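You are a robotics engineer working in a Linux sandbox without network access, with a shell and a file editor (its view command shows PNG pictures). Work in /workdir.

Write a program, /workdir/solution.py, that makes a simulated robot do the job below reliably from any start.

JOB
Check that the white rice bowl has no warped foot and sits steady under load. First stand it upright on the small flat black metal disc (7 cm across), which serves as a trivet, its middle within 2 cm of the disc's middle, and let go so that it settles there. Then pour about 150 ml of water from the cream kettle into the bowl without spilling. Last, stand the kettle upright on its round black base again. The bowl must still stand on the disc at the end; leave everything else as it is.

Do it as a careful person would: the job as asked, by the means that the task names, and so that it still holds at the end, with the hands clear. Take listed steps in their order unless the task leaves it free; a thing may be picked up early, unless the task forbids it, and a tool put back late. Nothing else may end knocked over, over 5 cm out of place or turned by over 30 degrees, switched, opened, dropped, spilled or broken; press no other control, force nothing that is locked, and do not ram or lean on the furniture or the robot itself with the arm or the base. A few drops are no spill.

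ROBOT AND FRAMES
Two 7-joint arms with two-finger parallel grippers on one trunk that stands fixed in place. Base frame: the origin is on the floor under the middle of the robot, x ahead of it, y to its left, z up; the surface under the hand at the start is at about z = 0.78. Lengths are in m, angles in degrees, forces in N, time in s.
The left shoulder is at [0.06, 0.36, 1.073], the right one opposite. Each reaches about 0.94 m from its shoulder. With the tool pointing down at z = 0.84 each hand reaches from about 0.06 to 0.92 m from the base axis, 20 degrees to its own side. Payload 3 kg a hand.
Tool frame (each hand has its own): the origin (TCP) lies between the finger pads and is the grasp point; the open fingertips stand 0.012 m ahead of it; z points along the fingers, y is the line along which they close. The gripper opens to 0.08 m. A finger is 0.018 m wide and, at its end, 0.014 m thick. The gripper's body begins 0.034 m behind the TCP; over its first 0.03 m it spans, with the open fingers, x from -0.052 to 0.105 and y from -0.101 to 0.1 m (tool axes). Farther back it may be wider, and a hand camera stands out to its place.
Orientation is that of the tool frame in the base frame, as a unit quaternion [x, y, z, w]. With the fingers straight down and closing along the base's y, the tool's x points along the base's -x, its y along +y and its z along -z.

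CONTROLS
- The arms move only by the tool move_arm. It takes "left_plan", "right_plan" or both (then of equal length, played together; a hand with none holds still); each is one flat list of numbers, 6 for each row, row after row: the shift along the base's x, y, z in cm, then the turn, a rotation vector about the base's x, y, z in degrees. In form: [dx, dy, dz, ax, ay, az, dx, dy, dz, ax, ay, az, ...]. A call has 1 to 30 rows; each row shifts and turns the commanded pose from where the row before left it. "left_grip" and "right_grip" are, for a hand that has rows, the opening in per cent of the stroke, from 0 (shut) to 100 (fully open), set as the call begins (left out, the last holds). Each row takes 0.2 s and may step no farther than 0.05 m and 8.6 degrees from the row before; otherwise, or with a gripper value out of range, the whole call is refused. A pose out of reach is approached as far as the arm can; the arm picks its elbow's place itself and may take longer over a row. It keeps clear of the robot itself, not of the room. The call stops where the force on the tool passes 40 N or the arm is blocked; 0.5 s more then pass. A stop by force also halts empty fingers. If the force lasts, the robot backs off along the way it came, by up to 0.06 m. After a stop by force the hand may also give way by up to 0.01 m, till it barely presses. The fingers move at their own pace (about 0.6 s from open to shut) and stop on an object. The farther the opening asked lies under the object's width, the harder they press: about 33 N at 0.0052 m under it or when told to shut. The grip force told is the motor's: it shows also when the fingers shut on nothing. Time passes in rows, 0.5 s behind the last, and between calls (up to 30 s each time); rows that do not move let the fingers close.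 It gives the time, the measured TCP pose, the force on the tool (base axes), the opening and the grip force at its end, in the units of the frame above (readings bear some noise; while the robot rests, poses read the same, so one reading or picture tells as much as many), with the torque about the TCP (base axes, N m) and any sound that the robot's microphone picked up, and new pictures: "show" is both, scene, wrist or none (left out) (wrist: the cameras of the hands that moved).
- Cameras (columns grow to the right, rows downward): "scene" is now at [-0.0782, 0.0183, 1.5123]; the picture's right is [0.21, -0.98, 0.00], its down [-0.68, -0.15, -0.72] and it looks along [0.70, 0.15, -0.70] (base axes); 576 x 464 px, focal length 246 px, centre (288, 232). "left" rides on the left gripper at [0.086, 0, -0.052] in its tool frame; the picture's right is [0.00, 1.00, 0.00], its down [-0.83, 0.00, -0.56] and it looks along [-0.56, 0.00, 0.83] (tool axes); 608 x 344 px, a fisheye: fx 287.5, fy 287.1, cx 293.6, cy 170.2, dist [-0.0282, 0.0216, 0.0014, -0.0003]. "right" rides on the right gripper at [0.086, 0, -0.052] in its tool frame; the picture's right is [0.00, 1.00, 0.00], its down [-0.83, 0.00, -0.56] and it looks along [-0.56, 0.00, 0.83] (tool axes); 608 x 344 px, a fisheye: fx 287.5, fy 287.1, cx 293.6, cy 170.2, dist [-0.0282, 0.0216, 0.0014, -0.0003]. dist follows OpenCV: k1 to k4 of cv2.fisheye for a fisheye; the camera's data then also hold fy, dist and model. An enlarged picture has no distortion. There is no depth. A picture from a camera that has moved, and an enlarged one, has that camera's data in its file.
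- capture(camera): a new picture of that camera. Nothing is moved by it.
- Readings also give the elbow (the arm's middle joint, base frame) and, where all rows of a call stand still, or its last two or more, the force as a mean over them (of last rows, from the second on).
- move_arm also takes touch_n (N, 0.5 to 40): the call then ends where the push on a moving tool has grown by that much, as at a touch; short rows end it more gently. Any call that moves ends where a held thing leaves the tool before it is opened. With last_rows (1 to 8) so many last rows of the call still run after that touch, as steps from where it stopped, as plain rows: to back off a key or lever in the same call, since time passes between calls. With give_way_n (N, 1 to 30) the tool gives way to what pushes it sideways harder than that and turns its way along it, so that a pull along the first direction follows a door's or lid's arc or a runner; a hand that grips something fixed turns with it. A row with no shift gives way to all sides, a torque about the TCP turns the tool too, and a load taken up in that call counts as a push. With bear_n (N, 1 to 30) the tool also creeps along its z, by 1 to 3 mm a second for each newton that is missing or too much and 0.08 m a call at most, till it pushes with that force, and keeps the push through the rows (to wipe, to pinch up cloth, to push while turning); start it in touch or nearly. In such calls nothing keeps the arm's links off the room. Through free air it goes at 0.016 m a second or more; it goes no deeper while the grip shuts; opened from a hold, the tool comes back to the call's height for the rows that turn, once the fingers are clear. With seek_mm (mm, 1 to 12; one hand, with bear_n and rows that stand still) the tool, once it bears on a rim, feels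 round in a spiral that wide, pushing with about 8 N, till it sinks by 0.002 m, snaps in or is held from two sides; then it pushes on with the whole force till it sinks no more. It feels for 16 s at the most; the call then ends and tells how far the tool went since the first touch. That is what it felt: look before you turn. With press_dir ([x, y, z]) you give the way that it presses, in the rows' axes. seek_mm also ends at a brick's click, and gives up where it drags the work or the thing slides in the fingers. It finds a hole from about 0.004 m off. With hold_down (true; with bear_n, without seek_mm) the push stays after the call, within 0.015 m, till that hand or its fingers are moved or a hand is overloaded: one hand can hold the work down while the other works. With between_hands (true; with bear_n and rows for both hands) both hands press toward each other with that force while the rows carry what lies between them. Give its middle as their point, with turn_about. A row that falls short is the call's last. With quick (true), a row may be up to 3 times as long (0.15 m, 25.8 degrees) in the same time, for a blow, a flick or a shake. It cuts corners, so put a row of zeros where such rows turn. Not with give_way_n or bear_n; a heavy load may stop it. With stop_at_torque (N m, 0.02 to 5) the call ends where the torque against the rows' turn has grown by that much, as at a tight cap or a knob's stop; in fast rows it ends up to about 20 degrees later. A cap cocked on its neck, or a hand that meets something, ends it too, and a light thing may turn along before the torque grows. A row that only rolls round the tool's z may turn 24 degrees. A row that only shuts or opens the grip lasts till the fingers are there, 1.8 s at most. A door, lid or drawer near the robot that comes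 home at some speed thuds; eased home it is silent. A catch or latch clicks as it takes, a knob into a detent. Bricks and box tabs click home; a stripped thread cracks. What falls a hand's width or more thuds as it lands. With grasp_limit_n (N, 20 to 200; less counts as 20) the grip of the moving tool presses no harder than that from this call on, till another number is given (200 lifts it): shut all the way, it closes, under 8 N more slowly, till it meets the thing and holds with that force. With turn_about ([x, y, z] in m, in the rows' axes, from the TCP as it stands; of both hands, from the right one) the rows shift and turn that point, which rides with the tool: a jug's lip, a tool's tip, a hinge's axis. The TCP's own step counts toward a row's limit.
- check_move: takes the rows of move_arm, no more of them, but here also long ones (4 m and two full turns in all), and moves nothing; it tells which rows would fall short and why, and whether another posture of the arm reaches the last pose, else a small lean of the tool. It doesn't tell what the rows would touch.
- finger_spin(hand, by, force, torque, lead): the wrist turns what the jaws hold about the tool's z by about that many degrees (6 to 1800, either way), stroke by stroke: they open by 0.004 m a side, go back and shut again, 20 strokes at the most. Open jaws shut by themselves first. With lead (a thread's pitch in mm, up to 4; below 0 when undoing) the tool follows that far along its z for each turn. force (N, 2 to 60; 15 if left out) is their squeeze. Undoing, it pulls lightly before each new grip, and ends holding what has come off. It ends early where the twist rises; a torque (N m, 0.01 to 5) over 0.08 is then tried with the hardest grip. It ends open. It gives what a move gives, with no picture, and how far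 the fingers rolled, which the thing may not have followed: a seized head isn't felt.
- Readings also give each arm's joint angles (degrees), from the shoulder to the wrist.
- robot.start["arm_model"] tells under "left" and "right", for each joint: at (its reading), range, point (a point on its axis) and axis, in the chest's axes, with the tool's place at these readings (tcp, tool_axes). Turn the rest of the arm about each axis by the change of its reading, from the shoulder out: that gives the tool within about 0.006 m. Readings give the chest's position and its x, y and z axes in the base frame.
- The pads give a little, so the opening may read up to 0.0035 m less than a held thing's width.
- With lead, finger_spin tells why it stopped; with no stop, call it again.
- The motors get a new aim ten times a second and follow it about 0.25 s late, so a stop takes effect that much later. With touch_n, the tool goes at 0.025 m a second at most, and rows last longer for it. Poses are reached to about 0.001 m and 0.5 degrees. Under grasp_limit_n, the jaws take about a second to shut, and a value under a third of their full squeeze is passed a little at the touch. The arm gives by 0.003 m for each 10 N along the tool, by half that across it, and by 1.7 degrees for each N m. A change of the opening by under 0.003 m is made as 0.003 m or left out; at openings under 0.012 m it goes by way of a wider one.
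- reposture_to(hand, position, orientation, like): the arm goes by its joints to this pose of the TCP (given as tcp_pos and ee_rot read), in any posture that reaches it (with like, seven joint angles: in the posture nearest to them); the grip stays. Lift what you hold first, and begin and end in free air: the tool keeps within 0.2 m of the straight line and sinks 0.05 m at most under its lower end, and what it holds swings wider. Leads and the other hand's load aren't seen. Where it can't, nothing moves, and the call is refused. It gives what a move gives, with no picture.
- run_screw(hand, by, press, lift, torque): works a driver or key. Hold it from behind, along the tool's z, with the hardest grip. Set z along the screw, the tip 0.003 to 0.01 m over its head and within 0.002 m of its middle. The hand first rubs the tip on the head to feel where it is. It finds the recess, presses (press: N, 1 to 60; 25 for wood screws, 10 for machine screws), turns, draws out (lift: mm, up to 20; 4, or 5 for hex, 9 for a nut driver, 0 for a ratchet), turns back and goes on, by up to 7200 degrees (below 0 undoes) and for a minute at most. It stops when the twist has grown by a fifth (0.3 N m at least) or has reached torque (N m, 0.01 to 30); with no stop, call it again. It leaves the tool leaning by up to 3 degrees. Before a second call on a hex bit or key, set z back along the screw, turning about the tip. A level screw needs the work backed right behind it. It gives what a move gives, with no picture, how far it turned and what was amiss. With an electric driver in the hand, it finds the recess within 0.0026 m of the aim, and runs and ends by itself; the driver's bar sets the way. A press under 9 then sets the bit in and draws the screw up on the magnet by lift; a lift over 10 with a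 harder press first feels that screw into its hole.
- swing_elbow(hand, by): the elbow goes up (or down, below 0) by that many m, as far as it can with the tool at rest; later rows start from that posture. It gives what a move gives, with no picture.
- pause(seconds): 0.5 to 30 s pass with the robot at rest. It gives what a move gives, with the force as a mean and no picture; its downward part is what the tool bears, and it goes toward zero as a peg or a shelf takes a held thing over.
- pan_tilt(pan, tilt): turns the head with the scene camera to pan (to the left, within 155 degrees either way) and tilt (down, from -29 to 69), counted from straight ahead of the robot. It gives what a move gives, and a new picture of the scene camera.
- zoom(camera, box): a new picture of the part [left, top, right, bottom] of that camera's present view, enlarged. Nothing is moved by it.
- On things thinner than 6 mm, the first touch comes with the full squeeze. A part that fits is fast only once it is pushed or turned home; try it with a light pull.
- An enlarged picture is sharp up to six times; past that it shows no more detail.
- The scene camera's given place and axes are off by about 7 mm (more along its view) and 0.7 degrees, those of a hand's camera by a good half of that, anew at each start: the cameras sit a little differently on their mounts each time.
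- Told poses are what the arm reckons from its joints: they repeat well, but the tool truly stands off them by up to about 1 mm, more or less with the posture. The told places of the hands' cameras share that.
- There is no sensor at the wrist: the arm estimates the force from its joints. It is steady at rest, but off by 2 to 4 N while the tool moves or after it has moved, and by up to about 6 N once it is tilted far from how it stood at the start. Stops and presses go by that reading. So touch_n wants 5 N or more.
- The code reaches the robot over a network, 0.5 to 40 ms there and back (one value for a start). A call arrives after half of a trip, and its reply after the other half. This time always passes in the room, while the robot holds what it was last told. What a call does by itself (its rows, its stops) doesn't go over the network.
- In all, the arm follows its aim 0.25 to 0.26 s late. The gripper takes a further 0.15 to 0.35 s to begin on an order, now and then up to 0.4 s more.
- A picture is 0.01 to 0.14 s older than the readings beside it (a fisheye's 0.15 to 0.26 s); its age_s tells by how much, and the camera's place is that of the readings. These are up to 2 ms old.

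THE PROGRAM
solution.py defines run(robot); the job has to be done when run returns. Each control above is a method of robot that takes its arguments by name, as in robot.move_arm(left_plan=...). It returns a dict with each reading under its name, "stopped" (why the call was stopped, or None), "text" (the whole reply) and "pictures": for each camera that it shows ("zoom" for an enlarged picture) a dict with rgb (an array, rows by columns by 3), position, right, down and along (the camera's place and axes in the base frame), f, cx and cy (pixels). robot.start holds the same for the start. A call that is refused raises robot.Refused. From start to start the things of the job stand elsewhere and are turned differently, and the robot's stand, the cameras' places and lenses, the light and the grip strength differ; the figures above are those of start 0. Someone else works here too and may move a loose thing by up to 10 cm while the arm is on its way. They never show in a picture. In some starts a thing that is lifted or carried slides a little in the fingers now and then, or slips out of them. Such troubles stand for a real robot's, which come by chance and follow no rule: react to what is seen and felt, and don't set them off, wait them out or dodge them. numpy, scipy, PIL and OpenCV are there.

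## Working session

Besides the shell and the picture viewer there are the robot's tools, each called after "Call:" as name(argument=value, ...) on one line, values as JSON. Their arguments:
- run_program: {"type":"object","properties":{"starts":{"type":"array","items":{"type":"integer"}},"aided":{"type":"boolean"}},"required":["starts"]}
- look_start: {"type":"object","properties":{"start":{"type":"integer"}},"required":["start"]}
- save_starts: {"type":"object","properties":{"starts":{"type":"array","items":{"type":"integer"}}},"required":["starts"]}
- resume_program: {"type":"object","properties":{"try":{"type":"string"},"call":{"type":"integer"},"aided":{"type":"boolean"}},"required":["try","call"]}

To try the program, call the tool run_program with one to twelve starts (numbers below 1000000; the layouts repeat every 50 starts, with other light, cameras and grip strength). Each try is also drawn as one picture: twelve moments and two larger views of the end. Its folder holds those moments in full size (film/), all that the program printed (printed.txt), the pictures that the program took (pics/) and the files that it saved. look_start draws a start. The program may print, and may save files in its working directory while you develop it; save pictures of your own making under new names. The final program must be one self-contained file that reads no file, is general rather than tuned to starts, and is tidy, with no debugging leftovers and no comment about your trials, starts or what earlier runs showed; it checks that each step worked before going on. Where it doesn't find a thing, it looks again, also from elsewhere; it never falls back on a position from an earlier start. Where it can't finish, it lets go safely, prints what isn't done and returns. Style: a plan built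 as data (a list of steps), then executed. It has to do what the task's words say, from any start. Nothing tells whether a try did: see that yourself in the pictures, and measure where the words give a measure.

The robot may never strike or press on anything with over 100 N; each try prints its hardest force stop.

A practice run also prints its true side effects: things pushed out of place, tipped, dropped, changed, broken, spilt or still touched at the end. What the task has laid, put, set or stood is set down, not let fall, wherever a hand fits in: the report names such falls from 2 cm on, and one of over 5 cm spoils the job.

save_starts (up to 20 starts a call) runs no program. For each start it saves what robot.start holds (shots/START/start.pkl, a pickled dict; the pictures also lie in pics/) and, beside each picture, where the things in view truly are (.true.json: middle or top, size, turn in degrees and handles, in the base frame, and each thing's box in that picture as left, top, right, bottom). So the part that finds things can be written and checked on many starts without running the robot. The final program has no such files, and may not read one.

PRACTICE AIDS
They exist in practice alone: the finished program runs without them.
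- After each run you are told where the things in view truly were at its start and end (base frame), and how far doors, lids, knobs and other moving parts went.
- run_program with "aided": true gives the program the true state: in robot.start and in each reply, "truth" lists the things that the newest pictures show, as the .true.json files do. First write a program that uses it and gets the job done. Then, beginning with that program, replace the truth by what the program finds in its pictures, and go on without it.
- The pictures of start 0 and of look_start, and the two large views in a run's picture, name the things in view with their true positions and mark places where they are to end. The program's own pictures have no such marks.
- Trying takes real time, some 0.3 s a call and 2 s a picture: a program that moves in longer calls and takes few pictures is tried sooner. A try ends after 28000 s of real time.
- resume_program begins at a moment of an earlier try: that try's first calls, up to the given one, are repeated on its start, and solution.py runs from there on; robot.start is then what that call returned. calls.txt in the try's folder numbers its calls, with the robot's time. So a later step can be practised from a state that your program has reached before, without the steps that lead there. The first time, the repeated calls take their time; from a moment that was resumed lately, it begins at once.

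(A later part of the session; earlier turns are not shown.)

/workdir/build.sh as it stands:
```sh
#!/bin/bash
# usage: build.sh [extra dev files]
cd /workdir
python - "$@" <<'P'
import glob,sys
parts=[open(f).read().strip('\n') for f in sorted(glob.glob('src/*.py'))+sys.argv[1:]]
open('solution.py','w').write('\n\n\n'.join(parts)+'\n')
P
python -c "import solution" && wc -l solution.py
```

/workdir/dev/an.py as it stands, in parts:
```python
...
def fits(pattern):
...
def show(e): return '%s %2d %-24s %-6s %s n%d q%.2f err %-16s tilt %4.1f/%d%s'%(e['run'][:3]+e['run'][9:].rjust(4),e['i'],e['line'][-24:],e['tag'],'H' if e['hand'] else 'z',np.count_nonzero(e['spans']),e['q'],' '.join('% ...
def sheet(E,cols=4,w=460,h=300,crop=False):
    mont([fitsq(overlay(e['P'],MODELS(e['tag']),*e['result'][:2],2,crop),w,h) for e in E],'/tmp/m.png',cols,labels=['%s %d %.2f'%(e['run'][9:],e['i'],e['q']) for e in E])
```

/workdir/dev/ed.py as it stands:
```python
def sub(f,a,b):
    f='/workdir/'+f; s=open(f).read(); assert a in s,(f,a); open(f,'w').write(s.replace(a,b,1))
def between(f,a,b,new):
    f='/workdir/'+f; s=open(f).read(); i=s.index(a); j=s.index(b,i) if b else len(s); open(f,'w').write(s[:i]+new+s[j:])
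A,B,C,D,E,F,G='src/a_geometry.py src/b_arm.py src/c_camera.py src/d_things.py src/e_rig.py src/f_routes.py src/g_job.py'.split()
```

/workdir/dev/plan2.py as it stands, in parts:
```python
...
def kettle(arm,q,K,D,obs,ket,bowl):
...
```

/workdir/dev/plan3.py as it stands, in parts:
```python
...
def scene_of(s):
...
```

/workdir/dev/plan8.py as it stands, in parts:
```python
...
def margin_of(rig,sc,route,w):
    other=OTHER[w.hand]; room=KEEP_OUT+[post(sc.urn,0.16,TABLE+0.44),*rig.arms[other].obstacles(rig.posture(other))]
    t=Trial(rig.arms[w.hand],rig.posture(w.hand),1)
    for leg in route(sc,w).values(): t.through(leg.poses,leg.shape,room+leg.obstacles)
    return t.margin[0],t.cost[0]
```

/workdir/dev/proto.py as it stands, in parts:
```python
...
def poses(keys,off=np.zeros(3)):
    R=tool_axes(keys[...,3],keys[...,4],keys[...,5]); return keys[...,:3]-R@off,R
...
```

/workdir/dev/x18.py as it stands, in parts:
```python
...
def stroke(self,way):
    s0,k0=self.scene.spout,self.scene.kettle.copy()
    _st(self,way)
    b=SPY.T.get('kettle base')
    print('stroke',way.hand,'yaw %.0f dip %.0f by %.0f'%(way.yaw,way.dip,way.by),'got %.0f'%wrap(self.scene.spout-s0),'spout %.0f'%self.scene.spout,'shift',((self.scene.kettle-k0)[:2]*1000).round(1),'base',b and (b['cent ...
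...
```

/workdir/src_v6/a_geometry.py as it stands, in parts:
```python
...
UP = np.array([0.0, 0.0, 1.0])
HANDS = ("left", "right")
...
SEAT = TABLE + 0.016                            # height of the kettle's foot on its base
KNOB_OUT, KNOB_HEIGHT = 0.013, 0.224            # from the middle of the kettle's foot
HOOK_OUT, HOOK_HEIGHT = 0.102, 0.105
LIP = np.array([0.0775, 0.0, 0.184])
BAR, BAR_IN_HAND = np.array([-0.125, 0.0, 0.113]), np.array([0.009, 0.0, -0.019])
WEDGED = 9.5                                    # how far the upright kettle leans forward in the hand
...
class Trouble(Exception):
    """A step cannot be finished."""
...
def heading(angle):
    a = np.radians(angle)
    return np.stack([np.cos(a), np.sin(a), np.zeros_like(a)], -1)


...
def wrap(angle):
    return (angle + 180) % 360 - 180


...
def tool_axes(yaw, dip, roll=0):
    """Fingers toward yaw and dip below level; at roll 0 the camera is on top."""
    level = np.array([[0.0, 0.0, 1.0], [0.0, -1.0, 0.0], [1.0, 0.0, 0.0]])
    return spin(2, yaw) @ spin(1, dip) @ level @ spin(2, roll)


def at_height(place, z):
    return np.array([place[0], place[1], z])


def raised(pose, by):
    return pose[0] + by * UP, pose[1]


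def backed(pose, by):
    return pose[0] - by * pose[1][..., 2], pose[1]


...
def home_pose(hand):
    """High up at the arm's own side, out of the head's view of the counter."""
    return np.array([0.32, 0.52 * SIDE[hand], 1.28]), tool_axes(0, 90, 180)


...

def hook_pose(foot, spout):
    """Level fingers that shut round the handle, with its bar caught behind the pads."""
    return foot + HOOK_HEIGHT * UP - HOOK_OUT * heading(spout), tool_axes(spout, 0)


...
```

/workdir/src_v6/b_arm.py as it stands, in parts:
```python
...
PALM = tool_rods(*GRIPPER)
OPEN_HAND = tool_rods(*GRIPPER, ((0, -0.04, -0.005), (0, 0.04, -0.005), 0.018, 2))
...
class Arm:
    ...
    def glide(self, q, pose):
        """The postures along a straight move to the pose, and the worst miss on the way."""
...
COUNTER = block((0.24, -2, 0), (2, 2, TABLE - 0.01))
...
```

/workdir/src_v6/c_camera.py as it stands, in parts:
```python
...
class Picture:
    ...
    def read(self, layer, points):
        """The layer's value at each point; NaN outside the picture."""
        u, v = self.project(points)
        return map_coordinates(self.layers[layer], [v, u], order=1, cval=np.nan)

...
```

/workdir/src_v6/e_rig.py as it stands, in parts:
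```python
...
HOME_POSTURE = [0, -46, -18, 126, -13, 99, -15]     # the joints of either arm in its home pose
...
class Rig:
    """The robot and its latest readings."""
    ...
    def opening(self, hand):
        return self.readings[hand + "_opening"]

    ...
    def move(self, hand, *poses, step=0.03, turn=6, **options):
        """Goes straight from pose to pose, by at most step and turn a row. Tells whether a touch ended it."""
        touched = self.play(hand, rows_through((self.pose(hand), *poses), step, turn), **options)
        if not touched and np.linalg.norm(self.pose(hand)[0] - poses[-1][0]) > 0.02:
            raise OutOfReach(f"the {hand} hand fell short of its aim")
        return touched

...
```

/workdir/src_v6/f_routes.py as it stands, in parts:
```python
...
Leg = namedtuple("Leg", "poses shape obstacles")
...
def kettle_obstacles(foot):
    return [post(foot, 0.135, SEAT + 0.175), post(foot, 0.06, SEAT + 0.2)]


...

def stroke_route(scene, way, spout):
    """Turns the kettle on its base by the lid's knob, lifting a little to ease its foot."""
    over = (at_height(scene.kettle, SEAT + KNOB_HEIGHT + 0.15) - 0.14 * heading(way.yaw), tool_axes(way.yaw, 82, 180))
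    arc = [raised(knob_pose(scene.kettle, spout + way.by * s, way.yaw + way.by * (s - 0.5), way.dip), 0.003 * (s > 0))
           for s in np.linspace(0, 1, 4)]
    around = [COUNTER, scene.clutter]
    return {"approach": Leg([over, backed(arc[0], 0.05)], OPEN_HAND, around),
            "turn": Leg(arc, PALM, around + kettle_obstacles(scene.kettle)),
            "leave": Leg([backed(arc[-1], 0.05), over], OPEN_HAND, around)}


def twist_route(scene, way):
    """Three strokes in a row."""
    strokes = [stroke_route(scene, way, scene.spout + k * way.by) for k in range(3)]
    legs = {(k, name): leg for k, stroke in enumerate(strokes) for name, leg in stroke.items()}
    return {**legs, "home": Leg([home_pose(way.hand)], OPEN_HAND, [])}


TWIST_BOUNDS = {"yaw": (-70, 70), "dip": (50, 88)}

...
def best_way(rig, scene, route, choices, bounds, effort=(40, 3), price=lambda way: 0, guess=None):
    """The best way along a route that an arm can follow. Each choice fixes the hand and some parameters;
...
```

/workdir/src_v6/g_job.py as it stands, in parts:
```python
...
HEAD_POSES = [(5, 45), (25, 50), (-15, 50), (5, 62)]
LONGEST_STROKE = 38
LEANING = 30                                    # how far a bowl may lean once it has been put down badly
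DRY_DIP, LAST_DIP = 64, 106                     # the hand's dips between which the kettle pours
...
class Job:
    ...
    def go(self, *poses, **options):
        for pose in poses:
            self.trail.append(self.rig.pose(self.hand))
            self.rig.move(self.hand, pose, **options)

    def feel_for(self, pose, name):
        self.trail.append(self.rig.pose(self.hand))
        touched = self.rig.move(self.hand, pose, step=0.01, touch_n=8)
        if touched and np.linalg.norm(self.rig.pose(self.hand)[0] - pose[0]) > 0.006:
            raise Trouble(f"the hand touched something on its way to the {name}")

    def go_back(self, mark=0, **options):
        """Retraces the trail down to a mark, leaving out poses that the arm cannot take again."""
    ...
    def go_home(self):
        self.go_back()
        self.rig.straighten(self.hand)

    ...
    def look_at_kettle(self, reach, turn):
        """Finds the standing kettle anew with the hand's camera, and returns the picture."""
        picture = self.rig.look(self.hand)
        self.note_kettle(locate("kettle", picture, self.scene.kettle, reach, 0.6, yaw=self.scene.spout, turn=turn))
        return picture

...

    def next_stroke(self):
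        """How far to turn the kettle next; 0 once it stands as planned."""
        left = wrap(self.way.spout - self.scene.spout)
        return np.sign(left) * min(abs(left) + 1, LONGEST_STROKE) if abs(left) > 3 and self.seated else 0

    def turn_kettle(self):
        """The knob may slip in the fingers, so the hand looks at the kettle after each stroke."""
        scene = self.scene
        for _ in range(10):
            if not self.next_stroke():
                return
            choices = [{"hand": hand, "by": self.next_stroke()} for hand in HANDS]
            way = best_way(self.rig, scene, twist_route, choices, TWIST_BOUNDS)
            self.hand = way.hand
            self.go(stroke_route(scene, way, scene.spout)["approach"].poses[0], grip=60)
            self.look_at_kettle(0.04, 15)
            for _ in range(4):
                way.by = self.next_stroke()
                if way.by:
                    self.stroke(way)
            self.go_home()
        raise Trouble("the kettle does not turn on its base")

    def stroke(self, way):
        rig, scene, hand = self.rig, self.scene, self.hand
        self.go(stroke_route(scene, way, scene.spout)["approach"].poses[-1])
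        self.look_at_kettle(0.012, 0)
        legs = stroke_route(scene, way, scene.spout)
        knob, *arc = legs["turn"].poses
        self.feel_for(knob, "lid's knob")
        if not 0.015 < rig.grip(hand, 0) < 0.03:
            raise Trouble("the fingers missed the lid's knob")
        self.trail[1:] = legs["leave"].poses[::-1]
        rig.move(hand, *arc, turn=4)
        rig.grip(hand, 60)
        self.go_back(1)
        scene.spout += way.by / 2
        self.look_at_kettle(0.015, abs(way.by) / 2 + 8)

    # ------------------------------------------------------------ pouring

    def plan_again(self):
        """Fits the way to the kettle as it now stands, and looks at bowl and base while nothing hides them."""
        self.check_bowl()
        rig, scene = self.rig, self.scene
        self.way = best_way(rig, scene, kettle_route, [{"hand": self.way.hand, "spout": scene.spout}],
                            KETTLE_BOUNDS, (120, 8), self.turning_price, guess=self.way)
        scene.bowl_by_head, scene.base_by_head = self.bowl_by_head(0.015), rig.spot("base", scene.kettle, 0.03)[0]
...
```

```bash
cd /workdir; export OMP_NUM_THREADS=1; cat src/b_arm.py; cat dev/plan8.py | cut -c1-220
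```

```text
# ---------------------------------------------------------------- arm model and route planning

def rods(*parts):
    """Balls (centres, radii) along rods given as (one end, other end, radius, count)."""
    centres = [a + (b - a) * s for a, b, _, n in parts for s in np.linspace(0, 1, n)]
    return np.stack(centres, -2), np.array([r for _, _, r, n in parts for _ in range(n)])


def tool_rods(*parts):
    return rods(*[(np.array(a), np.array(b), r, n) for a, b, r, n in parts])


GRIPPER = (((0, 0, -0.215), (0, 0, -0.11), 0.05, 3), ((-0.05, 0, -0.125), (0.05, 0, -0.125), 0.04, 2),
           ((0, -0.075, -0.066), (0, 0.075, -0.066), 0.034, 5), ((0.09, 0, -0.06), (0.09, 0, -0.06), 0.028, 1))
PALM = tool_rods(*GRIPPER)
OPEN_HAND = tool_rods(*GRIPPER, ((0, -0.04, -0.005), (0, 0.04, -0.005), 0.018, 2))


def kettle_in_hand(dip):
    p, R = usual_hang(dip)
    parts = [((0, 0, 0.075), (0, 0, 0.135), 0.07, 2), ((-0.06, 0.1, 0.02), (0.013, 0, 0.21), 0.02, 2),
             *zip(ring(0.065, 0.015, 6), ring(0.048, 0.185, 6), [0.02] * 6, [2] * 6)]
    return tool_rods(*GRIPPER, *[(p + R @ a, p + R @ b, r, n) for a, b, r, n in parts])


def bowl_in_hand(roll):
    p, R = pinch_pose(np.zeros(3), 0, roll)
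    return tool_rods(*GRIPPER, *[((c - p) @ R, (c - p) @ R, 0.02, 1) for c in ring(0.047, 0.055, 8)])


class Arm:
    """Kinematics of one arm, for many postures (rad) at once."""

    def __init__(self, start, hand):
        model = start["arm_model"][hand]
        chest, origin = np.array(start["chest axes"]).T, np.array(start["chest position"])
        axes = np.array(model["axis"]) @ chest.T
        self.hand = hand
        self.zero = np.radians(model["at"])
        self.low, self.high = np.radians(model["range"]).T
        self.low[[3, 5]] = np.radians([27, -5])     # short of a straight elbow and a straight wrist
        self.points = np.array(model["point"]) @ chest.T + origin
        self.span = np.linalg.norm(np.diff(self.points[[1, 3, 5]], axis=0), axis=1).sum()
        self.axes = axes / np.linalg.norm(axes, axis=1, keepdims=True)
        self.tcp = np.array(model["tcp"]) @ chest.T + origin
        self.tool = Rotation.from_matrix(chest @ np.array(model["tool_axes"]).T).as_matrix()

    def forward(self, q):
        """The tool's pose, and a point and the direction of each joint's axis."""
        R, shift = np.eye(3), np.zeros(q.shape[:-1] + (3,))
        points, axes = [], []
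        for i, (point, axis) in enumerate(zip(self.points, self.axes)):
            points.append(R @ point + shift)
            K, turn = np.cross(np.eye(3), axis), (q[..., i] - self.zero[i])[..., None, None]
            R = R @ (np.eye(3) + np.sin(turn) * K + (1 - np.cos(turn)) * (K @ K))
            shift = points[-1] - R @ point
            axes.append(R @ axis)
        return R @ self.tcp + shift, R @ self.tool, np.stack(points, -2), np.stack(axes, -2)

    def toward(self, q, p, R):
        """One least-motion step toward the pose, and how far off the tool was before it."""
        tcp, tool, points, axes = self.forward(q)
        error = np.concatenate([p - tcp, 0.3 * Rotation.from_matrix(R @ tool.swapaxes(1, 2)).as_rotvec()], 1)
        J = np.concatenate([np.cross(axes, tcp[:, None] - points), 0.3 * axes], 2)
        step = (J @ np.linalg.solve(J.swapaxes(1, 2) @ J + 2e-5 * np.eye(6), error[..., None]))[..., 0]
        step *= np.minimum(1, 0.4 / (np.abs(step).max(1, keepdims=True) + 1e-9))
        return np.clip(q + step, self.low, self.high), np.linalg.norm(error, axis=1)

    def glide(self, q, pose):
        """The postures along a straight move to the pose, and the worst miss on the way."""
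        p0, R0 = self.forward(q)[:2]
        turn = Rotation.from_matrix(pose[1] @ R0.swapaxes(1, 2)).as_rotvec()
        length = np.maximum(np.linalg.norm(pose[0] - p0, axis=1) / 0.07, np.linalg.norm(turn, axis=1) / 0.25)
        steps = int(np.quantile(length, 0.8)) + 1
        track, miss = [q], np.zeros(len(q))
        for s in np.arange(1, steps + 1) / steps:
            p, R = p0 + s * (pose[0] - p0), Rotation.from_rotvec(s * turn).as_matrix() @ R0
            for _ in range(3):
                q, error = self.toward(q, p, R)
            track.append(q)
            miss = np.maximum(miss, error)
        return np.array(track), miss

    def balls(self, q, shape=OPEN_HAND):
        """Balls that cover the arm from the elbow to the wrist (ball 10), then the shape in its tool frame."""
        tcp, tool, points, axes = self.forward(q)
        elbow, hinge, wrist = points[..., 3, :], axes[..., 3, :], points[..., 5, :]
        fore = axes[..., 4, :] * np.sign(((wrist - elbow) * axes[..., 4, :]).sum(-1, keepdims=True))
        bulge = -SIDE[self.hand] * axes[..., 5, :]
        centres, radii = rods((points[..., 2, :], elbow, 0.075, 1),
                              (elbow - 0.05 * hinge, elbow + 0.05 * hinge, 0.075, 2),
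                              (wrist - 0.36 * fore, wrist - 0.18 * fore, 0.065, 3),
                              (wrist - 0.18 * fore + 0.05 * bulge, wrist + 0.075 * bulge, 0.055, 4),
                              (wrist, wrist, 0.06, 1))
        held = tcp[..., None, :] + shape[0] @ tool.swapaxes(-1, -2)
        return np.concatenate([centres, held], -2), np.concatenate([radii, shape[1]])

    def obstacles(self, q):
        """Distance functions of the whole arm at rest, for the other one to keep clear of."""
        shoulder, elbow = self.forward(q)[2][[1, 3]]
        upper_arm = rods((shoulder - 0.2 * UP, shoulder, 0.1, 2), (shoulder, elbow, 0.08, 4))
        return [cluster(self.balls(q)), cluster(upper_arm)]


def prism(beside, top):
    """Distance function of an upright body, from that of its outline on the counter."""
    def distance(points):
        out, over = beside(points[..., 0], points[..., 1]), points[..., 2] - top
        return np.where((out > 0) & (over > 0), np.hypot(out, over), np.maximum(out, over))
    return distance


def post(place, radius, top):
    return prism(lambda x, y: np.hypot(x - place[0], y - place[1]) - radius, top)


def block(low, high):
    """Distance function of a box."""
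    def distance(points):
        out = np.maximum(np.array(low) - points, points - np.array(high))
        return np.linalg.norm(np.maximum(out, 0), axis=-1) + np.minimum(out.max(-1), 0)
    return distance


def cluster(balls):
    """Distance function of a set of balls."""
    centres, radii = balls[0].reshape(-1, 3), np.resize(balls[1], balls[0].size // 3)

    def distance(points):
        squares = (points ** 2).sum(-1)[..., None] + (centres ** 2).sum(-1) - 2 * points @ centres.T
        return (np.sqrt(np.maximum(squares, 0)) - radii).min(-1)
    return distance


COUNTER = block((0.24, -2, 0), (2, 2, TABLE - 0.01))
KEEP_OUT = [block((0.98, -2, 0), (2, 2, 3)),                  # the wall behind the counter
            block((0.6, 0.49, 0), (2, 2, TABLE + 0.28)),      # the corner with the microwave
            post((-0.15, 0.0), 0.1, 2.0)]                     # the robot's own neck


class Trial:
    """Many variants of one arm's route, simulated side by side. Margins are in m."""

    def __init__(self, arm, q, count):
        self.arm, self.q = arm, np.tile(q, (count, 1))
        self.margin, self.cost = np.ones(count), np.zeros(count)

    def through(self, poses, shape, obstacles):
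        arm = self.arm
        for pose in poses:
            track, miss = arm.glide(self.q, pose)
            centres, radii = arm.balls(track[1:], shape)
            gaps = [(distance(centres) - radii).min((0, 2)) for distance in obstacles]
            own = post(arm.points[1], 0.08, arm.points[1][2] + 0.09)(centres[:, :, 8:]) - radii[8:]
            room = np.minimum(track[1:] - arm.low, arm.high - track[1:]).min((0, 2))
            slack = arm.span - np.linalg.norm(centres[:, :, 10] - arm.points[1], axis=-1).max(0)
            jumps = np.abs(np.diff(track, axis=0))
            margins = np.array([*gaps, own.min((0, 2)), room / 7, 1.5 * slack - 0.01,
                                (0.6 - jumps.max((0, 2))) / 4, 0.06 - 20 * miss])
            self.margin = np.minimum(self.margin, margins.min(0))
            self.cost += (np.maximum(1 - margins / 0.05, 0) ** 3).sum(0) + 0.004 * np.linalg.norm(jumps, axis=2).sum(0)
            self.q = track[-1]


def search(rate, bounds, count, rounds, guess=None):
    """The parameters within the bounds that rate best, and their rating (differential evolution)."""
    low, high = np.array(bounds, float).T
    x = RANDOM.uniform(low, high, (3 * count, len(low)))
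    if guess is not None:
        x[0] = guess
    scores = rate(*x.T)
    for k in range(rounds):
        elite = np.argsort(-scores)[:count // 6]
        a, b, c = x[RANDOM.choice(elite, (3, count))]
        new = np.clip(a + 0.6 * (b - c) + RANDOM.normal(0, 0.04 * 0.75 ** k, a.shape) * (high - low), low, high)
        x, scores = np.vstack([x[elite], new]), np.concatenate([scores[elite], rate(*new.T)])
    return x[scores.argmax()], scores.max()


exec(open('/workdir/dev/v0.py').read())
import types,json
s_=open('/workdir/dev/plan3.py').read(); exec(s_[s_.index('def scene_of'):s_.index('def visible')])
s_=open('/workdir/dev/plan7.py').read(); exec(s_[s_.index('def explain'):s_.index('for s in map')])
def load(f):
    d=json.load(open(f[:-4]+'.json')); d['rgb']=cv2.imread(f)[:,:,::-1]; return Picture(d)
def margin_of(rig,sc,route,w):
    other=OTHER[w.hand]; room=KEEP_OUT+[post(sc.urn,0.16,TABLE+0.44),*rig.arms[other].obstacles(rig.posture(other))]
    t=Trial(rig.arms[w.hand],rig.posture(w.hand),1)
    for leg in route(sc,w).values(): t.through(leg.poses,leg.shape,room+leg.obstacles)
    return t.margin[0],t.cost[0]
```

```bash
cd /workdir; export OMP_NUM_THREADS=1; python - <<'E'
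exec(open('dev/ed.py').read())
sub(A,'''HOOK_OUT, HOOK_HEIGHT = 0.102, 0.105
''','''HOOK_OUT, HOOK_HEIGHT = 0.102, 0.105
ARCH_OUT, ARCH_HEIGHT = 0.09, 0.173             # the top of the handle
''')
sub(A,'''def hook_pose(foot, spout):''','''def arch_pose(foot, spout, yaw, dip):
    """Fingers astride the top of the handle, with the camera on its outer side."""
    return foot + ARCH_HEIGHT * UP - ARCH_OUT * heading(spout), tool_axes(yaw, dip, 180 + yaw - spout)


def hook_pose(foot, spout):''')
between(F,'def stroke_route','TWIST_BOUNDS','''def stroke_route(scene, way, spout):
    """Turns the kettle on its base by the way's hold, lifting a little to ease its foot."""
    over = (at_height(scene.kettle, SEAT + KNOB_HEIGHT + 0.15) - 0.14 * heading(way.yaw), tool_axes(way.yaw, 82, 180))
    arc = [raised(way.hold(scene.kettle, spout + way.by * s, way.yaw + way.by * (s - 0.5), way.dip), 0.003 * (s > 0))
           for s in np.linspace(0, 1, 2 + int(abs(way.by) / 13))]
    around = [COUNTER, scene.clutter]
    return {"approach": Leg([over, backed(arc[0], 0.05)], OPEN_HAND, around),
            "turn": Leg(arc, PALM, around + kettle_obstacles(scene.kettle)[1:]),
            "leave": Leg([backed(arc[-1], 0.05), over], OPEN_HAND, around)}


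def twist_route(scene, way):
    """Strokes in a row."""
    strokes = [stroke_route(scene, way, scene.spout + k * way.by) for k in range(way.count)]
    legs = {(k, name): leg for k, stroke in enumerate(strokes) for name, leg in stroke.items()}
    return {**legs, "home": Leg([home_pose(way.hand)], OPEN_HAND, [])}


''')
E
sed -n '/^def twist_route/,/^def kettle_route/p' src/f_routes.py | tail -8
cat > dev/plan10.py <<'E'
exec(open('/workdir/dev/plan8.py').read())
for s in map(int,sys.argv[1:]):
    rig,L,sc=scene_of(s); rig.reaches=lambda *a:True; out='%2d K %.2f %.2f du %.2f'%(s,*sc.kettle[:2],sc.kettle[1]-sc.urn[1])
    Q={h:rig.arms[h].glide(np.radians(HOME_POSTURE)[None],home_pose(h))[0][-1,0] for h in HANDS}; rig.posture=lambda h:Q[h]
    for sp,by in((90,-38),(90,-75),(52,-55),(15,-75)):
        sc.spout=sp; out+=' |'
        try:
            w=best_way(rig,sc,twist_route,[{"hand":h,"by":by,"hold":arch_pose,"count":1} for h in HANDS],{"yaw":(-70,70),"dip":(60,88)}); m,c=margin_of(rig,sc,twist_route,w); out+=' %s %3.0f %.2f y%3.0f d%2.0f'%(w.hand[0],1000*m,c,w.yaw,w.dip)
        except Trouble: out+=' X'+' '*18
    print(out,flush=True)
E
(python dev/plan10.py $(seq 0 2 30) > /tmp/p1 &  python dev/plan10.py $(seq 1 2 31) > /tmp/p2; wait); cat /tmp/p1 /tmp/p2 | sort -k6,6n
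```

```text
    legs = {(k, name): leg for k, stroke in enumerate(strokes) for name, leg in stroke.items()}
    return {**legs, "home": Leg([home_pose(way.hand)], OPEN_HAND, [])}


TWIST_BOUNDS = {"yaw": (-70, 70), "dip": (50, 88)}


def kettle_route(scene, way):
25 K 0.79 -0.30 du 0.26 | X                   | X                   | X                   | r  -7 3.15 y-68 d60
 4 K 0.79 -0.34 du 0.27 | X                   | X                   | X                   | r   4 1.63 y-70 d60
13 K 0.84 -0.29 du 0.27 | X                   | X                   | X                   | X                  
21 K 0.79 -0.27 du 0.29 | X                   | X                   | X                   | r  17 0.77 y-59 d60
18 K 0.84 -0.26 du 0.30 | X                   | X                   | X                   | r   9 1.34 y-42 d60
 5 K 0.84 -0.25 du 0.31 | X                   | X                   | r  -5 3.15 y-48 d60 | r  22 0.56 y-37 d60
 7 K 0.84 -0.24 du 0.32 | X                   | X                   | r   5 2.02 y-45 d60 | r  31 0.31 y-33 d61
11 K 0.79 -0.16 du 0.35 | r   6 4.33 y-51 d70 | r  -5 6.10 y-50 d85 | r  21 0.81 y-27 d60 | r  36 0.17 y-29 d60
 6 K 0.79 -0.20 du 0.36 | r  11 2.72 y-55 d81 | r   7 3.73 y-54 d88 | r  30 0.48 y-17 d60 | r  35 0.18 y-33 d60
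17 K 0.79 -0.19 du 0.37 | r  14 2.12 y-53 d87 | r  12 2.95 y -7 d88 | r  32 0.36 y-10 d60 | r  36 0.18 y-32 d60
27 K 0.79 -0.14 du 0.37 | r  14 2.06 y-24 d88 | r  13 2.85 y -6 d88 | r  32 0.34 y -9 d60 | r  36 0.17 y-27 d60
29 K 0.84 -0.18 du 0.38 | r  17 1.50 y  7 d83 | r  17 2.09 y 10 d81 | r  34 0.23 y  1 d60 | r  36 0.16 y-20 d60
28 K 0.79 -0.17 du 0.39 | r  19 1.10 y 15 d79 | r  18 1.48 y 16 d76 | r  33 0.24 y  5 d60 | r  36 0.17 y-30 d60
 2 K 0.71 -0.09 du 0.42 | r  22 0.56 y 34 d68 | r  18 0.74 y 35 d69 | r  33 0.24 y 30 d64 | l  36 0.16 y-22 d60
 8 K 0.88 -0.19 du 0.42 | r  23 0.51 y 20 d60 | r  20 0.71 y  6 d60 | r  36 0.15 y 17 d60 | r  35 0.20 y -5 d60
 9 K 0.88 -0.09 du 0.42 | r  23 0.79 y  8 d60 | r  11 1.61 y -0 d60 | r  34 0.19 y  4 d60 | r  22 0.74 y 16 d60
10 K 0.88 -0.19 du 0.42 | r  23 0.51 y 20 d60 | r  20 0.71 y  6 d60 | r  36 0.15 y 17 d60 | r  35 0.20 y -5 d60
14 K 0.83 -0.09 du 0.42 | r  27 0.43 y 19 d60 | r  23 0.60 y  9 d60 | r  35 0.16 y 11 d60 | r  35 0.20 y -3 d60
15 K 0.75 -0.19 du 0.42 | r  23 0.45 y 41 d67 | r  23 0.56 y 40 d68 | r  34 0.20 y 28 d63 | r  35 0.19 y-37 d60
16 K 0.88 -0.14 du 0.42 | r  24 0.51 y 20 d60 | r  22 0.73 y  4 d60 | r  36 0.15 y 17 d60 | r  33 0.27 y  6 d60
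20 K 0.83 -0.14 du 0.42 | r  28 0.36 y 22 d60 | r  27 0.46 y 19 d63 | r  35 0.18 y 17 d60 | r  36 0.17 y-16 d60
22 K 0.86 -0.14 du 0.42 | r  28 0.38 y 21 d60 | r  27 0.50 y 11 d60 | r  35 0.17 y 16 d61 | r  35 0.20 y -5 d60
30 K 0.84 -0.09 du 0.42 | r  26 0.47 y 15 d60 | r  21 0.70 y  8 d60 | r  35 0.17 y  9 d60 | r  34 0.23 y  1 d60
 0 K 0.79 -0.10 du 0.46 | r  33 0.17 y 41 d60 | r  35 0.19 y 39 d60 | r  36 0.15 y 26 d60 | l  36 0.16 y-23 d60
19 K 0.79 -0.04 du 0.47 | r  32 0.20 y 37 d60 | r  35 0.20 y 35 d60 | r  36 0.14 y 25 d60 | l  36 0.16 y-23 d60
26 K 0.79 -0.09 du 0.47 | r  34 0.16 y 45 d60 | r  35 0.20 y 43 d61 | r  36 0.14 y 28 d60 | l  36 0.16 y-23 d60
 1 K 0.79 -0.08 du 0.48 | r  34 0.16 y 48 d60 | r  36 0.17 y 44 d60 | r  36 0.14 y 26 d60 | l  36 0.16 y-23 d60
12 K 0.79 -0.12 du 0.48 | r  35 0.12 y 59 d60 | r  36 0.16 y 54 d60 | r  36 0.15 y 28 d60 | r  36 0.17 y-23 d60
23 K 0.79 -0.13 du 0.48 | r  35 0.12 y 57 d60 | r  36 0.17 y 50 d60 | r  36 0.15 y 28 d60 | r  36 0.16 y-25 d60
 3 K 0.79 -0.07 du 0.49 | r  34 0.13 y 51 d60 | r  36 0.16 y 47 d60 | r  36 0.14 y 25 d60 | l  36 0.16 y-23 d60
31 K 0.79 -0.11 du 0.49 | r  36 0.11 y 63 d60 | r  36 0.16 y 56 d60 | r  36 0.15 y 30 d60 | r  36 0.16 y-22 d60
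24 K 0.79 -0.01 du 0.50 | r  33 0.16 y 44 d60 | r  35 0.18 y 42 d60 | r  36 0.14 y 26 d60 | l  36 0.16 y-23 d60
```

```bash
cd /workdir; export OMP_NUM_THREADS=1; python - <<'E'
exec(open('dev/ed.py').read())
sub(F,'0.003 * (s > 0))','LIFT * (s > 0))')
E
cat > dev/x19.py <<'E'
ATTEMPTS=1
LIFT=0.003
def test(self):
    global LIFT
    scene=self.scene
    for hold,by,lifts,b in ((knob_pose,-38,(0,0.006,-0.002),(50,88)),(arch_pose,-55,(0.0,),(65,88)),(arch_pose,-55,(0.003,),(65,88))):
        way=best_way(self.rig,scene,twist_route,[{"hand":h,"by":by,"hold":hold,"count":1} for h in HANDS],{"yaw":(-70,70),"dip":b})
        self.hand=way.hand
        self.go(stroke_route(scene, way, scene.spout)["approach"].poses[0], grip=60)
        self.look_at_kettle(0.04, 15)
        for LIFT in lifts:
            s0,k0=self.scene.spout,self.scene.kettle.copy()
            self.stroke(way)
            b=SPY.T.get('kettle base'); k=SPY.T['kettle']
            print(hold.__name__,LIFT,way.hand,'yaw %.0f dip %.0f by %.0f'%(way.yaw,way.dip,way.by),'got %.0f'%wrap(self.scene.spout-s0),'true',k['yaw']+180,'shift',((self.scene.kettle-k0)[:2]*1000).round(1),'base',b and (b['centre'],b['yaw']),GR[-2:])
        self.go_home()
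GR=[]
_g=Rig.grip
def grip(self,hand,percent,**o):
    if percent: GR.append((self.opening(hand),self.readings[hand+'_ft_force'],self.readings[hand+'_wrist_torque'][2]))
    r=_g(self,hand,percent,**o)
    if percent==0: GR.append((r,self.readings[hand+'_ft_force'],self.readings[hand+'_wrist_torque'][2]))
    return r
Rig.grip=grip
PLAN=PLAN[:3]+[('test',test,always)]
E
./build.sh dev/x19.py dev/shim.py
```

```text
1451 solution.py
```

Call:
run_program(starts=[403], aided=true)

```text
start 403: the program crashed; ended at 10 s after 8 calls; force stops 0; side effects: none; picture: runs/064_start403/film.png
truly, at the start (base frame, m): rice bowl middle [0.621, 0.127, 0.812], turned 157.0 degrees; burner cap middle [0.481, 0.113, 0.788], turned -179.0 degrees; kettle middle [0.79, -0.097, 0.894], turned -90.0 degrees; kettle lid middle [0.791, -0.069, 0.995], turned to -0.0 degrees (shut 0.0, open 82.0); microwave power dial middle [0.59, 0.547, 0.974], turned to 180.0 degrees (shut 0.0, open 180.0); urn lid middle [0.691, -0.56, 1.187], turned -90.0 degrees; sponge middle [0.53, -0.3, 0.795]; urn tap lever middle [0.535, -0.56, 0.953], turned to 0.0 degrees (shut 0.0, open 60.0); kettle switch middle [0.693, -0.121, 0.818], turned to -0.0 degrees (shut 0.0, open 14.0); microwave timer dial middle [0.59, 0.547, 0.877], turned to -0.0 degrees (shut 0.0, open 300.0); urn heat dial middle [0.582, -0.5, 0.831], turned to 180.0 degrees (shut 180.0, open 0.0)
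truly, at the end (base frame, m): rice bowl middle [0.621, 0.127, 0.812], turned 157.0 degrees; burner cap middle [0.481, 0.113, 0.788], turned -179.0 degrees; kettle middle [0.79, -0.097, 0.894], turned -90.0 degrees; urn lid middle [0.691, -0.56, 1.187], turned -90.0 degrees; urn tap lever middle [0.535, -0.56, 0.953], turned to 0.0 degrees (shut 0.0, open 60.0); microwave power dial middle [0.59, 0.547, 0.974], turned to 180.0 degrees (shut 0.0, open 180.0)
truly, parts that move: kettle lid turns from 0 (shut) to 82 (open) degrees: -0 at the start, -0 to -0 on the way, -0 at the end; microwave power dial turns from 0 (shut) to 180 (open) degrees: 180 at the start, 180 to 180 on the way, 180 at the end; urn tap lever turns from 0 (shut) to 60 (open) degrees: 0 at the start, 0 to 0 on the way, 0 at the end; kettle switch turns from 0 (shut) to 14 (open) degrees: -0 at the start, -0 to -0 on the way, -0 at the end; microwave timer dial turns from 0 (shut) to 300 (open) degrees: -0 at the start, -0 to -0 on the way, -0 at the end; urn heat dial turns from 180 (shut) to 0 (open) degrees: 180 at the start, 180 to 180 on the way, 180 at the end
end t 7.1 calls 8
Traceback (most recent call last):
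  File "solution.py", line 1448, in run
    try: _run(SPY)
         ~~~~^^^^^
  File "solution.py", line 1356, in run
    if any(carry_out(job, PLAN) for _ in range(ATTEMPTS)):
       ~~~^^^^^^^^^^^^^^^^^^^^^^^^^^^^^^^^^^^^^^^^^^^^^^^
  File "solution.py", line 1356, in <genexpr>
    if any(carry_out(job, PLAN) for _ in range(ATTEMPTS)):
           ~~~~~~~~~^^^^^^^^^^^
  File "solution.py", line 1347, in carry_out
    step(job)
    ~~~~^^^^^
  File "solution.py", line 1441, in f
    return step(job)
  File "solution.py", line 1369, in test
    way=best_way(self.rig,scene,twist_route,[{"hand":h,"by":by,"hold":hold,"count":1} for h in HANDS],{"yaw":(-70,70),"dip":b})
  File "solution.py", line 1432, in best_way
    r=_best(rig,scene,route,*a,**k); NOTES.append((SPY.n,route.__name__,r.hand,np.round([v for n,v in vars(r).items() if n!='hand'],2).tolist())); return r
                                                                               ~~~~~~~~^^^^^^^^^^^^^^^^^^^^^^^^^^^^^^^^^^^^^^^^^^^^^^^
TypeError: unsupported operand type(s) for *: 'function' and 'float'
```

```bash
cd /workdir; sed -i "s/np.round(\[v for n,v in vars(r).items() if n!='hand'\],2)/np.round([v for n,v in vars(r).items() if n not in('hand','hold')],2)/" dev/shim.py; ./build.sh dev/x19.py dev/shim.py
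```

```text
1451 solution.py
```

Call:
run_program(starts=[403], aided=true)

```text
start 403: the program ran to its end; ended at 139 s after 62 calls; force stops 0; side effects: none; picture: runs/065_start403/film.png
truly, at the start (base frame, m): rice bowl middle [0.621, 0.127, 0.812], turned 157.0 degrees; burner cap middle [0.481, 0.113, 0.788], turned -179.0 degrees; kettle middle [0.79, -0.097, 0.894], turned -90.0 degrees; kettle lid middle [0.791, -0.069, 0.995], turned to -0.0 degrees (shut 0.0, open 82.0); microwave power dial middle [0.59, 0.547, 0.974], turned to 180.0 degrees (shut 0.0, open 180.0); urn lid middle [0.691, -0.56, 1.187], turned -90.0 degrees; sponge middle [0.53, -0.3, 0.795]; urn tap lever middle [0.535, -0.56, 0.953], turned to 0.0 degrees (shut 0.0, open 60.0); kettle switch middle [0.693, -0.121, 0.818], turned to -0.0 degrees (shut 0.0, open 14.0); microwave timer dial middle [0.59, 0.547, 0.877], turned to -0.0 degrees (shut 0.0, open 300.0); urn heat dial middle [0.582, -0.5, 0.831], turned to 180.0 degrees (shut 180.0, open 0.0)
truly, at the end (base frame, m): rice bowl middle [0.621, 0.127, 0.812], turned 157.0 degrees; burner cap middle [0.481, 0.113, 0.788], turned -179.0 degrees; kettle middle [0.768, -0.043, 0.894], turned 149.0 degrees; urn lid middle [0.691, -0.56, 1.187], turned -90.0 degrees; urn tap lever middle [0.535, -0.56, 0.953], turned to 0.0 degrees (shut 0.0, open 60.0); microwave power dial middle [0.59, 0.547, 0.974], turned to 180.0 degrees (shut 0.0, open 180.0)
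truly, parts that move: kettle lid turns from 0 (shut) to 82 (open) degrees: -0 at the start, -0 to 5.4 on the way, -0 at the end; microwave power dial turns from 0 (shut) to 180 (open) degrees: 180 at the start, 180 to 180 on the way, 180 at the end; urn tap lever turns from 0 (shut) to 60 (open) degrees: 0 at the start, 0 to 0 on the way, 0 at the end; kettle switch turns from 0 (shut) to 14 (open) degrees: -0 at the start, -0 to -0 on the way, 0 at the end; microwave timer dial turns from 0 (shut) to 300 (open) degrees: -0 at the start, -0 to -0 on the way, -0 at the end; urn heat dial turns from 180 (shut) to 0 (open) degrees: 180 at the start, 180 to 180 on the way, 180 at the end
knob_pose 0 right yaw 24 dip 73 by -38 got -6 true 84.0 shift [ 5. -2.] base ([0.79, -0.066, 0.791], -90.0) [(0.0231, [-1.3, 1.9, 1.2], -0.19), (0.0231, [-3.0, 1.4, 0.2], 0.14)]
knob_pose 0.006 right yaw 24 dip 73 by -38 got -4 true 79.0 shift [4.  2.7] base ([0.793, -0.064, 0.791], -93.0) [(0.0231, [-3.8, 2.6, 2.6], -0.31), (0.0227, [-4.8, 2.0, 2.5], -0.11)]
knob_pose -0.002 right yaw 24 dip 73 by -38 got -3 true 76.0 shift [0.1 2.7] base ([0.795, -0.063, 0.791], -94.0) [(0.0231, [-1.6, 0.0, 1.4], -0.17), (0.0231, [-3.7, 1.9, 1.7], 0.04)]
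arch_pose 0.0 right yaw 49 dip 65 by -55 got -53 true 23.0 shift [-0.5  2. ] base ([0.795, -0.063, 0.791], -94.0) [(0.0238, [-1.0, 0.2, 2.0], -0.29), (0.0241, [-2.0, 0.3, -6.2], -0.06)]
arch_pose 0.003 right yaw -4 dip 65 by -55 got -54 true 329.0 shift [-3.2  2.2] base ([0.795, -0.063, 0.791], -94.0) [(0.0238, [-1.9, -1.6, 1.7], -0.31), (0.0241, [-2.0, -2.5, -6.4], 0.06)]
Done: the bowl stands on the disc with about 0 ml, the kettle on its base.
end t 138.6 calls 62
```

```bash
cd /workdir; export OMP_NUM_THREADS=1; python - <<'E'
exec(open('dev/ed.py').read())
between(F,'def stroke_route','def kettle_route','''def stroke_route(scene, way):
    """Takes the kettle by the way's hold and turns it on its base, lifting a little to ease its foot."""
    over = (at_height(scene.kettle, SEAT + KNOB_HEIGHT + 0.15) - 0.14 * heading(way.yaw), tool_axes(way.yaw, 82, 180))
    arc = [raised(way.hold(scene.kettle, scene.spout + by, way.yaw + by - way.by / 2, way.dip), 0.003 * (by != 0))
           for by in np.linspace(0, way.by, 2 + int(abs(way.by) / 13))]
    around = [COUNTER, scene.clutter]
    return {"approach": Leg([over, backed(arc[0], 0.05)], OPEN_HAND, around),
            "turn": Leg(arc, PALM, around + kettle_obstacles(scene.kettle)[1:]),
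            "leave": Leg([backed(arc[-1], 0.05), over], OPEN_HAND, around),
            "home": Leg([home_pose(way.hand)], OPEN_HAND, [])}


STROKE_BOUNDS = {"yaw": (-80, 80), "dip": (58, 88)}
HOLDS = [(arch_pose, 75), (knob_pose, 38)]      # each with its longest stroke


''')
sub(G,'LONGEST_STROKE = 38\n','')
between(G,'    def next_stroke','    # ------------------------------------------------------------ pouring','''    def turn_kettle(self):
        """Turns the kettle by its handle if there is room for that, else by the lid's knob. The knob may slip
        in the fingers and drag the base, so the more strokes it has taken, the less room will do."""
        for strokes in range(30):
            left = wrap(self.way.spout - self.scene.spout)
            if abs(left) < 3 or not self.seated:
                return
            choices = [{"hand": hand, "hold": hold, "by": np.clip(left + np.sign(left), -longest, longest)}
                       for hand in HANDS for hold, longest in HOLDS]
            self.stroke(best_way(self.rig, self.scene, stroke_route, choices, STROKE_BOUNDS,
                                 price=lambda way: (1 + strokes / 3) * (way.hold is knob_pose)))
        raise Trouble("the kettle does not turn on its base")

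    def stroke(self, way):
        """Looks at the kettle twice on the way in, turns it and looks how far it has followed."""
        rig, scene = self.rig, self.scene
        hand = self.hand = way.hand
        for stage, doubt in enumerate([(0.04, 15), (0.012, 0)]):
            self.go(stroke_route(scene, way)["approach"].poses[stage], grip=60)
            self.look_at_kettle(*doubt)
        legs = stroke_route(scene, way)
        hold, *arc = legs["turn"].poses
        self.feel_for(hold, "kettle")
        if not 0.015 < rig.grip(hand, 0) < 0.03:
            raise Trouble("the fingers missed the kettle")
        self.trail[1:] = legs["leave"].poses[::-1]
        rig.move(hand, *arc, turn=4)
        rig.grip(hand, 60)
        self.go_back(1)
        scene.spout += way.by / 2
        self.look_at_kettle(0.015, abs(way.by) / 2 + 8)
        self.go_home()

''')
E
cat > dev/plan10.py <<'E'
exec(open('/workdir/dev/plan8.py').read())
for s in map(int,sys.argv[1:]):
    rig,L,sc=scene_of(s); rig.reaches=lambda *a:True; out='%2d K %.2f %.2f du %.2f'%(s,*sc.kettle[:2],sc.kettle[1]-sc.urn[1])
    Q={h:rig.arms[h].glide(np.radians(HOME_POSTURE)[None],home_pose(h))[0][-1,0] for h in HANDS}; rig.posture=lambda h:Q[h]
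    sc.spout=90
    for strokes in range(6):
        left=-57-sc.spout
        if abs(left)<3: break
        out+=' |'
        ch=[{"hand":h,"hold":hold,"by":np.clip(left,-m,m)} for h in HANDS for hold,m in HOLDS]
        try:
            w=best_way(rig,sc,stroke_route,ch,STROKE_BOUNDS,price=lambda way:(1+strokes/3)*(way.hold is knob_pose)); m,c=margin_of(rig,sc,stroke_route,w)
            R=w.hold(sc.kettle,sc.spout+w.by/2,w.yaw,w.dip)[1]
            out+=' %s%s %2.0f %.1f y%3.0f d%2.0f s%2.0f'%(w.hold.__name__[0].upper(),w.hand[0],1000*m,c,w.yaw,w.dip,np.degrees(np.arcsin(abs(R[2,1])))); sc.spout+=w.by
        except Trouble: out+=' X'; break
    print(out,flush=True)
E
time (python dev/plan10.py $(seq 0 2 39) > /tmp/p1 &  python dev/plan10.py $(seq 1 2 39) > /tmp/p2; wait); cat /tmp/p1 /tmp/p2 | sort -k6,6n | awk '$6<0.43 || NR%3==0'
cat > /tmp/a.py <<'E'
exec(open('/workdir/dev/an.py').read())
E=[e for e in fits('065_start403') if e['tag']=='kettle' and e['hand']][-6:]
for e in E: print(show(e))
sheet(E,cols=3,w=608,h=344)
E
python /tmp/a.py
```

```text
25 K 0.79 -0.30 du 0.26 | Kr 43 0.0 y-62 d70 s 0 | Kr 39 0.0 y-61 d74 s 0 | Kr 36 0.1 y-65 d76 s 0 | Ar 37 0.1 y-43 d58 s 1
 4 K 0.79 -0.34 du 0.27 | Kr 47 0.0 y-58 d75 s 0 | Kr 47 0.0 y-61 d78 s 0 | Ar  9 1.2 y-71 d58 s24
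13 K 0.84 -0.29 du 0.27 | Kr 32 0.2 y-42 d62 s 0 | Kr 28 0.4 y-39 d66 s 0 | Kr 24 0.7 y-41 d67 s 0 | Ar 37 0.1 y-37 d58 s 2
33 K 0.84 -0.28 du 0.28 | Kr 39 0.1 y-33 d69 s 0 | Kr 34 0.1 y-20 d74 s 0 | Kr 30 0.3 y-27 d73 s 0 | Ar 37 0.1 y-39 d58 s 1
21 K 0.79 -0.27 du 0.29 | Kr 48 0.0 y-17 d79 s 0 | Kr 48 0.0 y-18 d81 s 0 | Ar 21 0.5 y-59 d58 s19
18 K 0.84 -0.26 du 0.30 | Kr 44 0.0 y-14 d75 s 0 | Kr 39 0.1 y-10 d75 s 0 | Ar 13 0.9 y-44 d58 s12
 5 K 0.84 -0.25 du 0.31 | Kr 43 0.0 y -6 d75 s 0 | Kr 40 0.0 y -5 d75 s 0 | Ar 27 0.4 y-40 d58 s10
37 K 0.79 -0.25 du 0.31 | Kr 48 0.0 y -8 d79 s 0 | Kr 47 0.0 y -8 d81 s 0 | Ar 33 0.3 y-50 d58 s15
 7 K 0.84 -0.24 du 0.32 | Kr 43 0.0 y -1 d75 s 0 | Kr 39 0.1 y -2 d75 s 0 | Ar 36 0.2 y-36 d58 s 8
39 K 0.79 -0.23 du 0.33 | Kr 48 0.0 y -2 d79 s 0 | Kr 48 0.0 y -3 d82 s 0 | Ar 36 0.2 y-39 d58 s 9
11 K 0.79 -0.16 du 0.35 | Kr 48 0.0 y -3 d79 s 0 | Ar 21 0.8 y-37 d58 s24 | Ar 37 0.1 y-48 d58 s 4
 6 K 0.79 -0.20 du 0.36 | Kr 48 0.0 y  6 d81 s 0 | Ar 30 0.5 y-28 d59 s20 | Ar 37 0.1 y-48 d58 s 4
36 K 0.79 -0.20 du 0.36 | Kr 48 0.0 y  4 d80 s 0 | Ar 27 0.6 y-33 d58 s23 | Ar 37 0.1 y-48 d58 s 4
17 K 0.79 -0.19 du 0.37 | Kr 48 0.0 y  7 d81 s 0 | Ar 32 0.4 y-21 d60 s17 | Ar 37 0.1 y-49 d58 s 5
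27 K 0.79 -0.14 du 0.37 | Kr 47 0.0 y  3 d79 s 0 | Ar 32 0.4 y-19 d59 s17 | Ar 37 0.1 y-46 d59 s 3
29 K 0.84 -0.18 du 0.38 | Kr 40 0.0 y 15 d74 s 0 | Ar 34 0.2 y -9 d58 s12 | Ar 37 0.1 y-29 d58 s 6
28 K 0.79 -0.17 du 0.39 | Kr 48 0.0 y 13 d81 s 0 | Ar 34 0.3 y -3 d61 s 8 | Ar 37 0.1 y-50 d58 s 5
 2 K 0.71 -0.09 du 0.42 | Ar 18 0.7 y 35 d69 s 6 | Al 37 0.1 y-20 d58 s 0
 8 K 0.88 -0.19 du 0.42 | Ar 22 0.6 y  6 d58 s23 | Ar 37 0.2 y-11 d58 s 5
 9 K 0.88 -0.09 du 0.42 | Ar 11 1.6 y -0 d60 s24 | Ar 28 0.4 y 11 d58 s16
10 K 0.88 -0.19 du 0.42 | Ar 22 0.6 y  6 d58 s22 | Ar 37 0.2 y-11 d58 s 5
14 K 0.83 -0.09 du 0.42 | Ar 24 0.6 y  7 d59 s22 | Ar 37 0.1 y -8 d58 s 7
15 K 0.75 -0.19 du 0.42 | Ar 24 0.6 y 39 d68 s 5 | Ar 36 0.2 y-38 d58 s 9
16 K 0.88 -0.14 du 0.42 | Ar 26 0.7 y  1 d58 s24 | Ar 35 0.2 y  1 d58 s11
20 K 0.83 -0.14 du 0.42 | Ar 28 0.5 y 18 d63 s15 | Ar 37 0.1 y-20 d58 s 1
22 K 0.86 -0.14 du 0.42 | Ar 26 0.5 y 10 d58 s21 | Ar 37 0.2 y -9 d58 s 7
30 K 0.84 -0.09 du 0.42 | Ar 21 0.7 y  7 d58 s22 | Ar 36 0.2 y -4 d58 s 9
32 K 0.69 -0.19 du 0.42 | Ar 19 0.8 y 48 d71 s 1 | Al 37 0.1 y-21 d58 s 0
34 K 0.72 -0.14 du 0.42 | Ar 18 0.7 y 38 d69 s 5 | Al 37 0.1 y-22 d58 s 0
35 K 0.70 -0.14 du 0.42 | Ar 20 0.8 y 37 d71 s 5 | Al 37 0.1 y-20 d58 s 1
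38 K 0.72 -0.14 du 0.42 | Ar 18 0.7 y 38 d69 s 5 | Al 37 0.1 y-23 d58 s 1
19 K 0.79 -0.04 du 0.47 | Ar 36 0.2 y 34 d58 s10 | Al 37 0.1 y-23 d58 s 1
12 K 0.79 -0.12 du 0.48 | Ar 37 0.1 y 58 d58 s 3 | Ar 37 0.1 y-27 d58 s 3
31 K 0.79 -0.11 du 0.49 | Ar 37 0.1 y 60 d58 s 4 | Al 37 0.1 y-25 d58 s 2
065 403 15 look_at_kettle           kettle H n3 q0.53 err    0    0    0   tilt  0.0/0 yaw 0.2
065 403 16 stroke/look_at_kettle    kettle H n2 q0.41 err    0    1    0   tilt  0.0/0 yaw 0.2
065 403 17 stroke/look_at_kettle    kettle H n3 q0.56 err   -0   -1    0   tilt  0.0/0 yaw 0.7
065 403 18 look_at_kettle           kettle H n3 q0.59 err   -1   -0    0   tilt  0.0/0 yaw 0.3
065 403 19 stroke/look_at_kettle    kettle H n2 q0.49 err   -1    1    0   tilt  0.0/0 yaw 0.3
065 403 20 stroke/look_at_kettle    kettle H n3 q0.59 err   -1   -2    0   tilt  0.0/0 yaw 0.3
real	2m46.970s
user	4m52.873s
sys	0m2.808s
```

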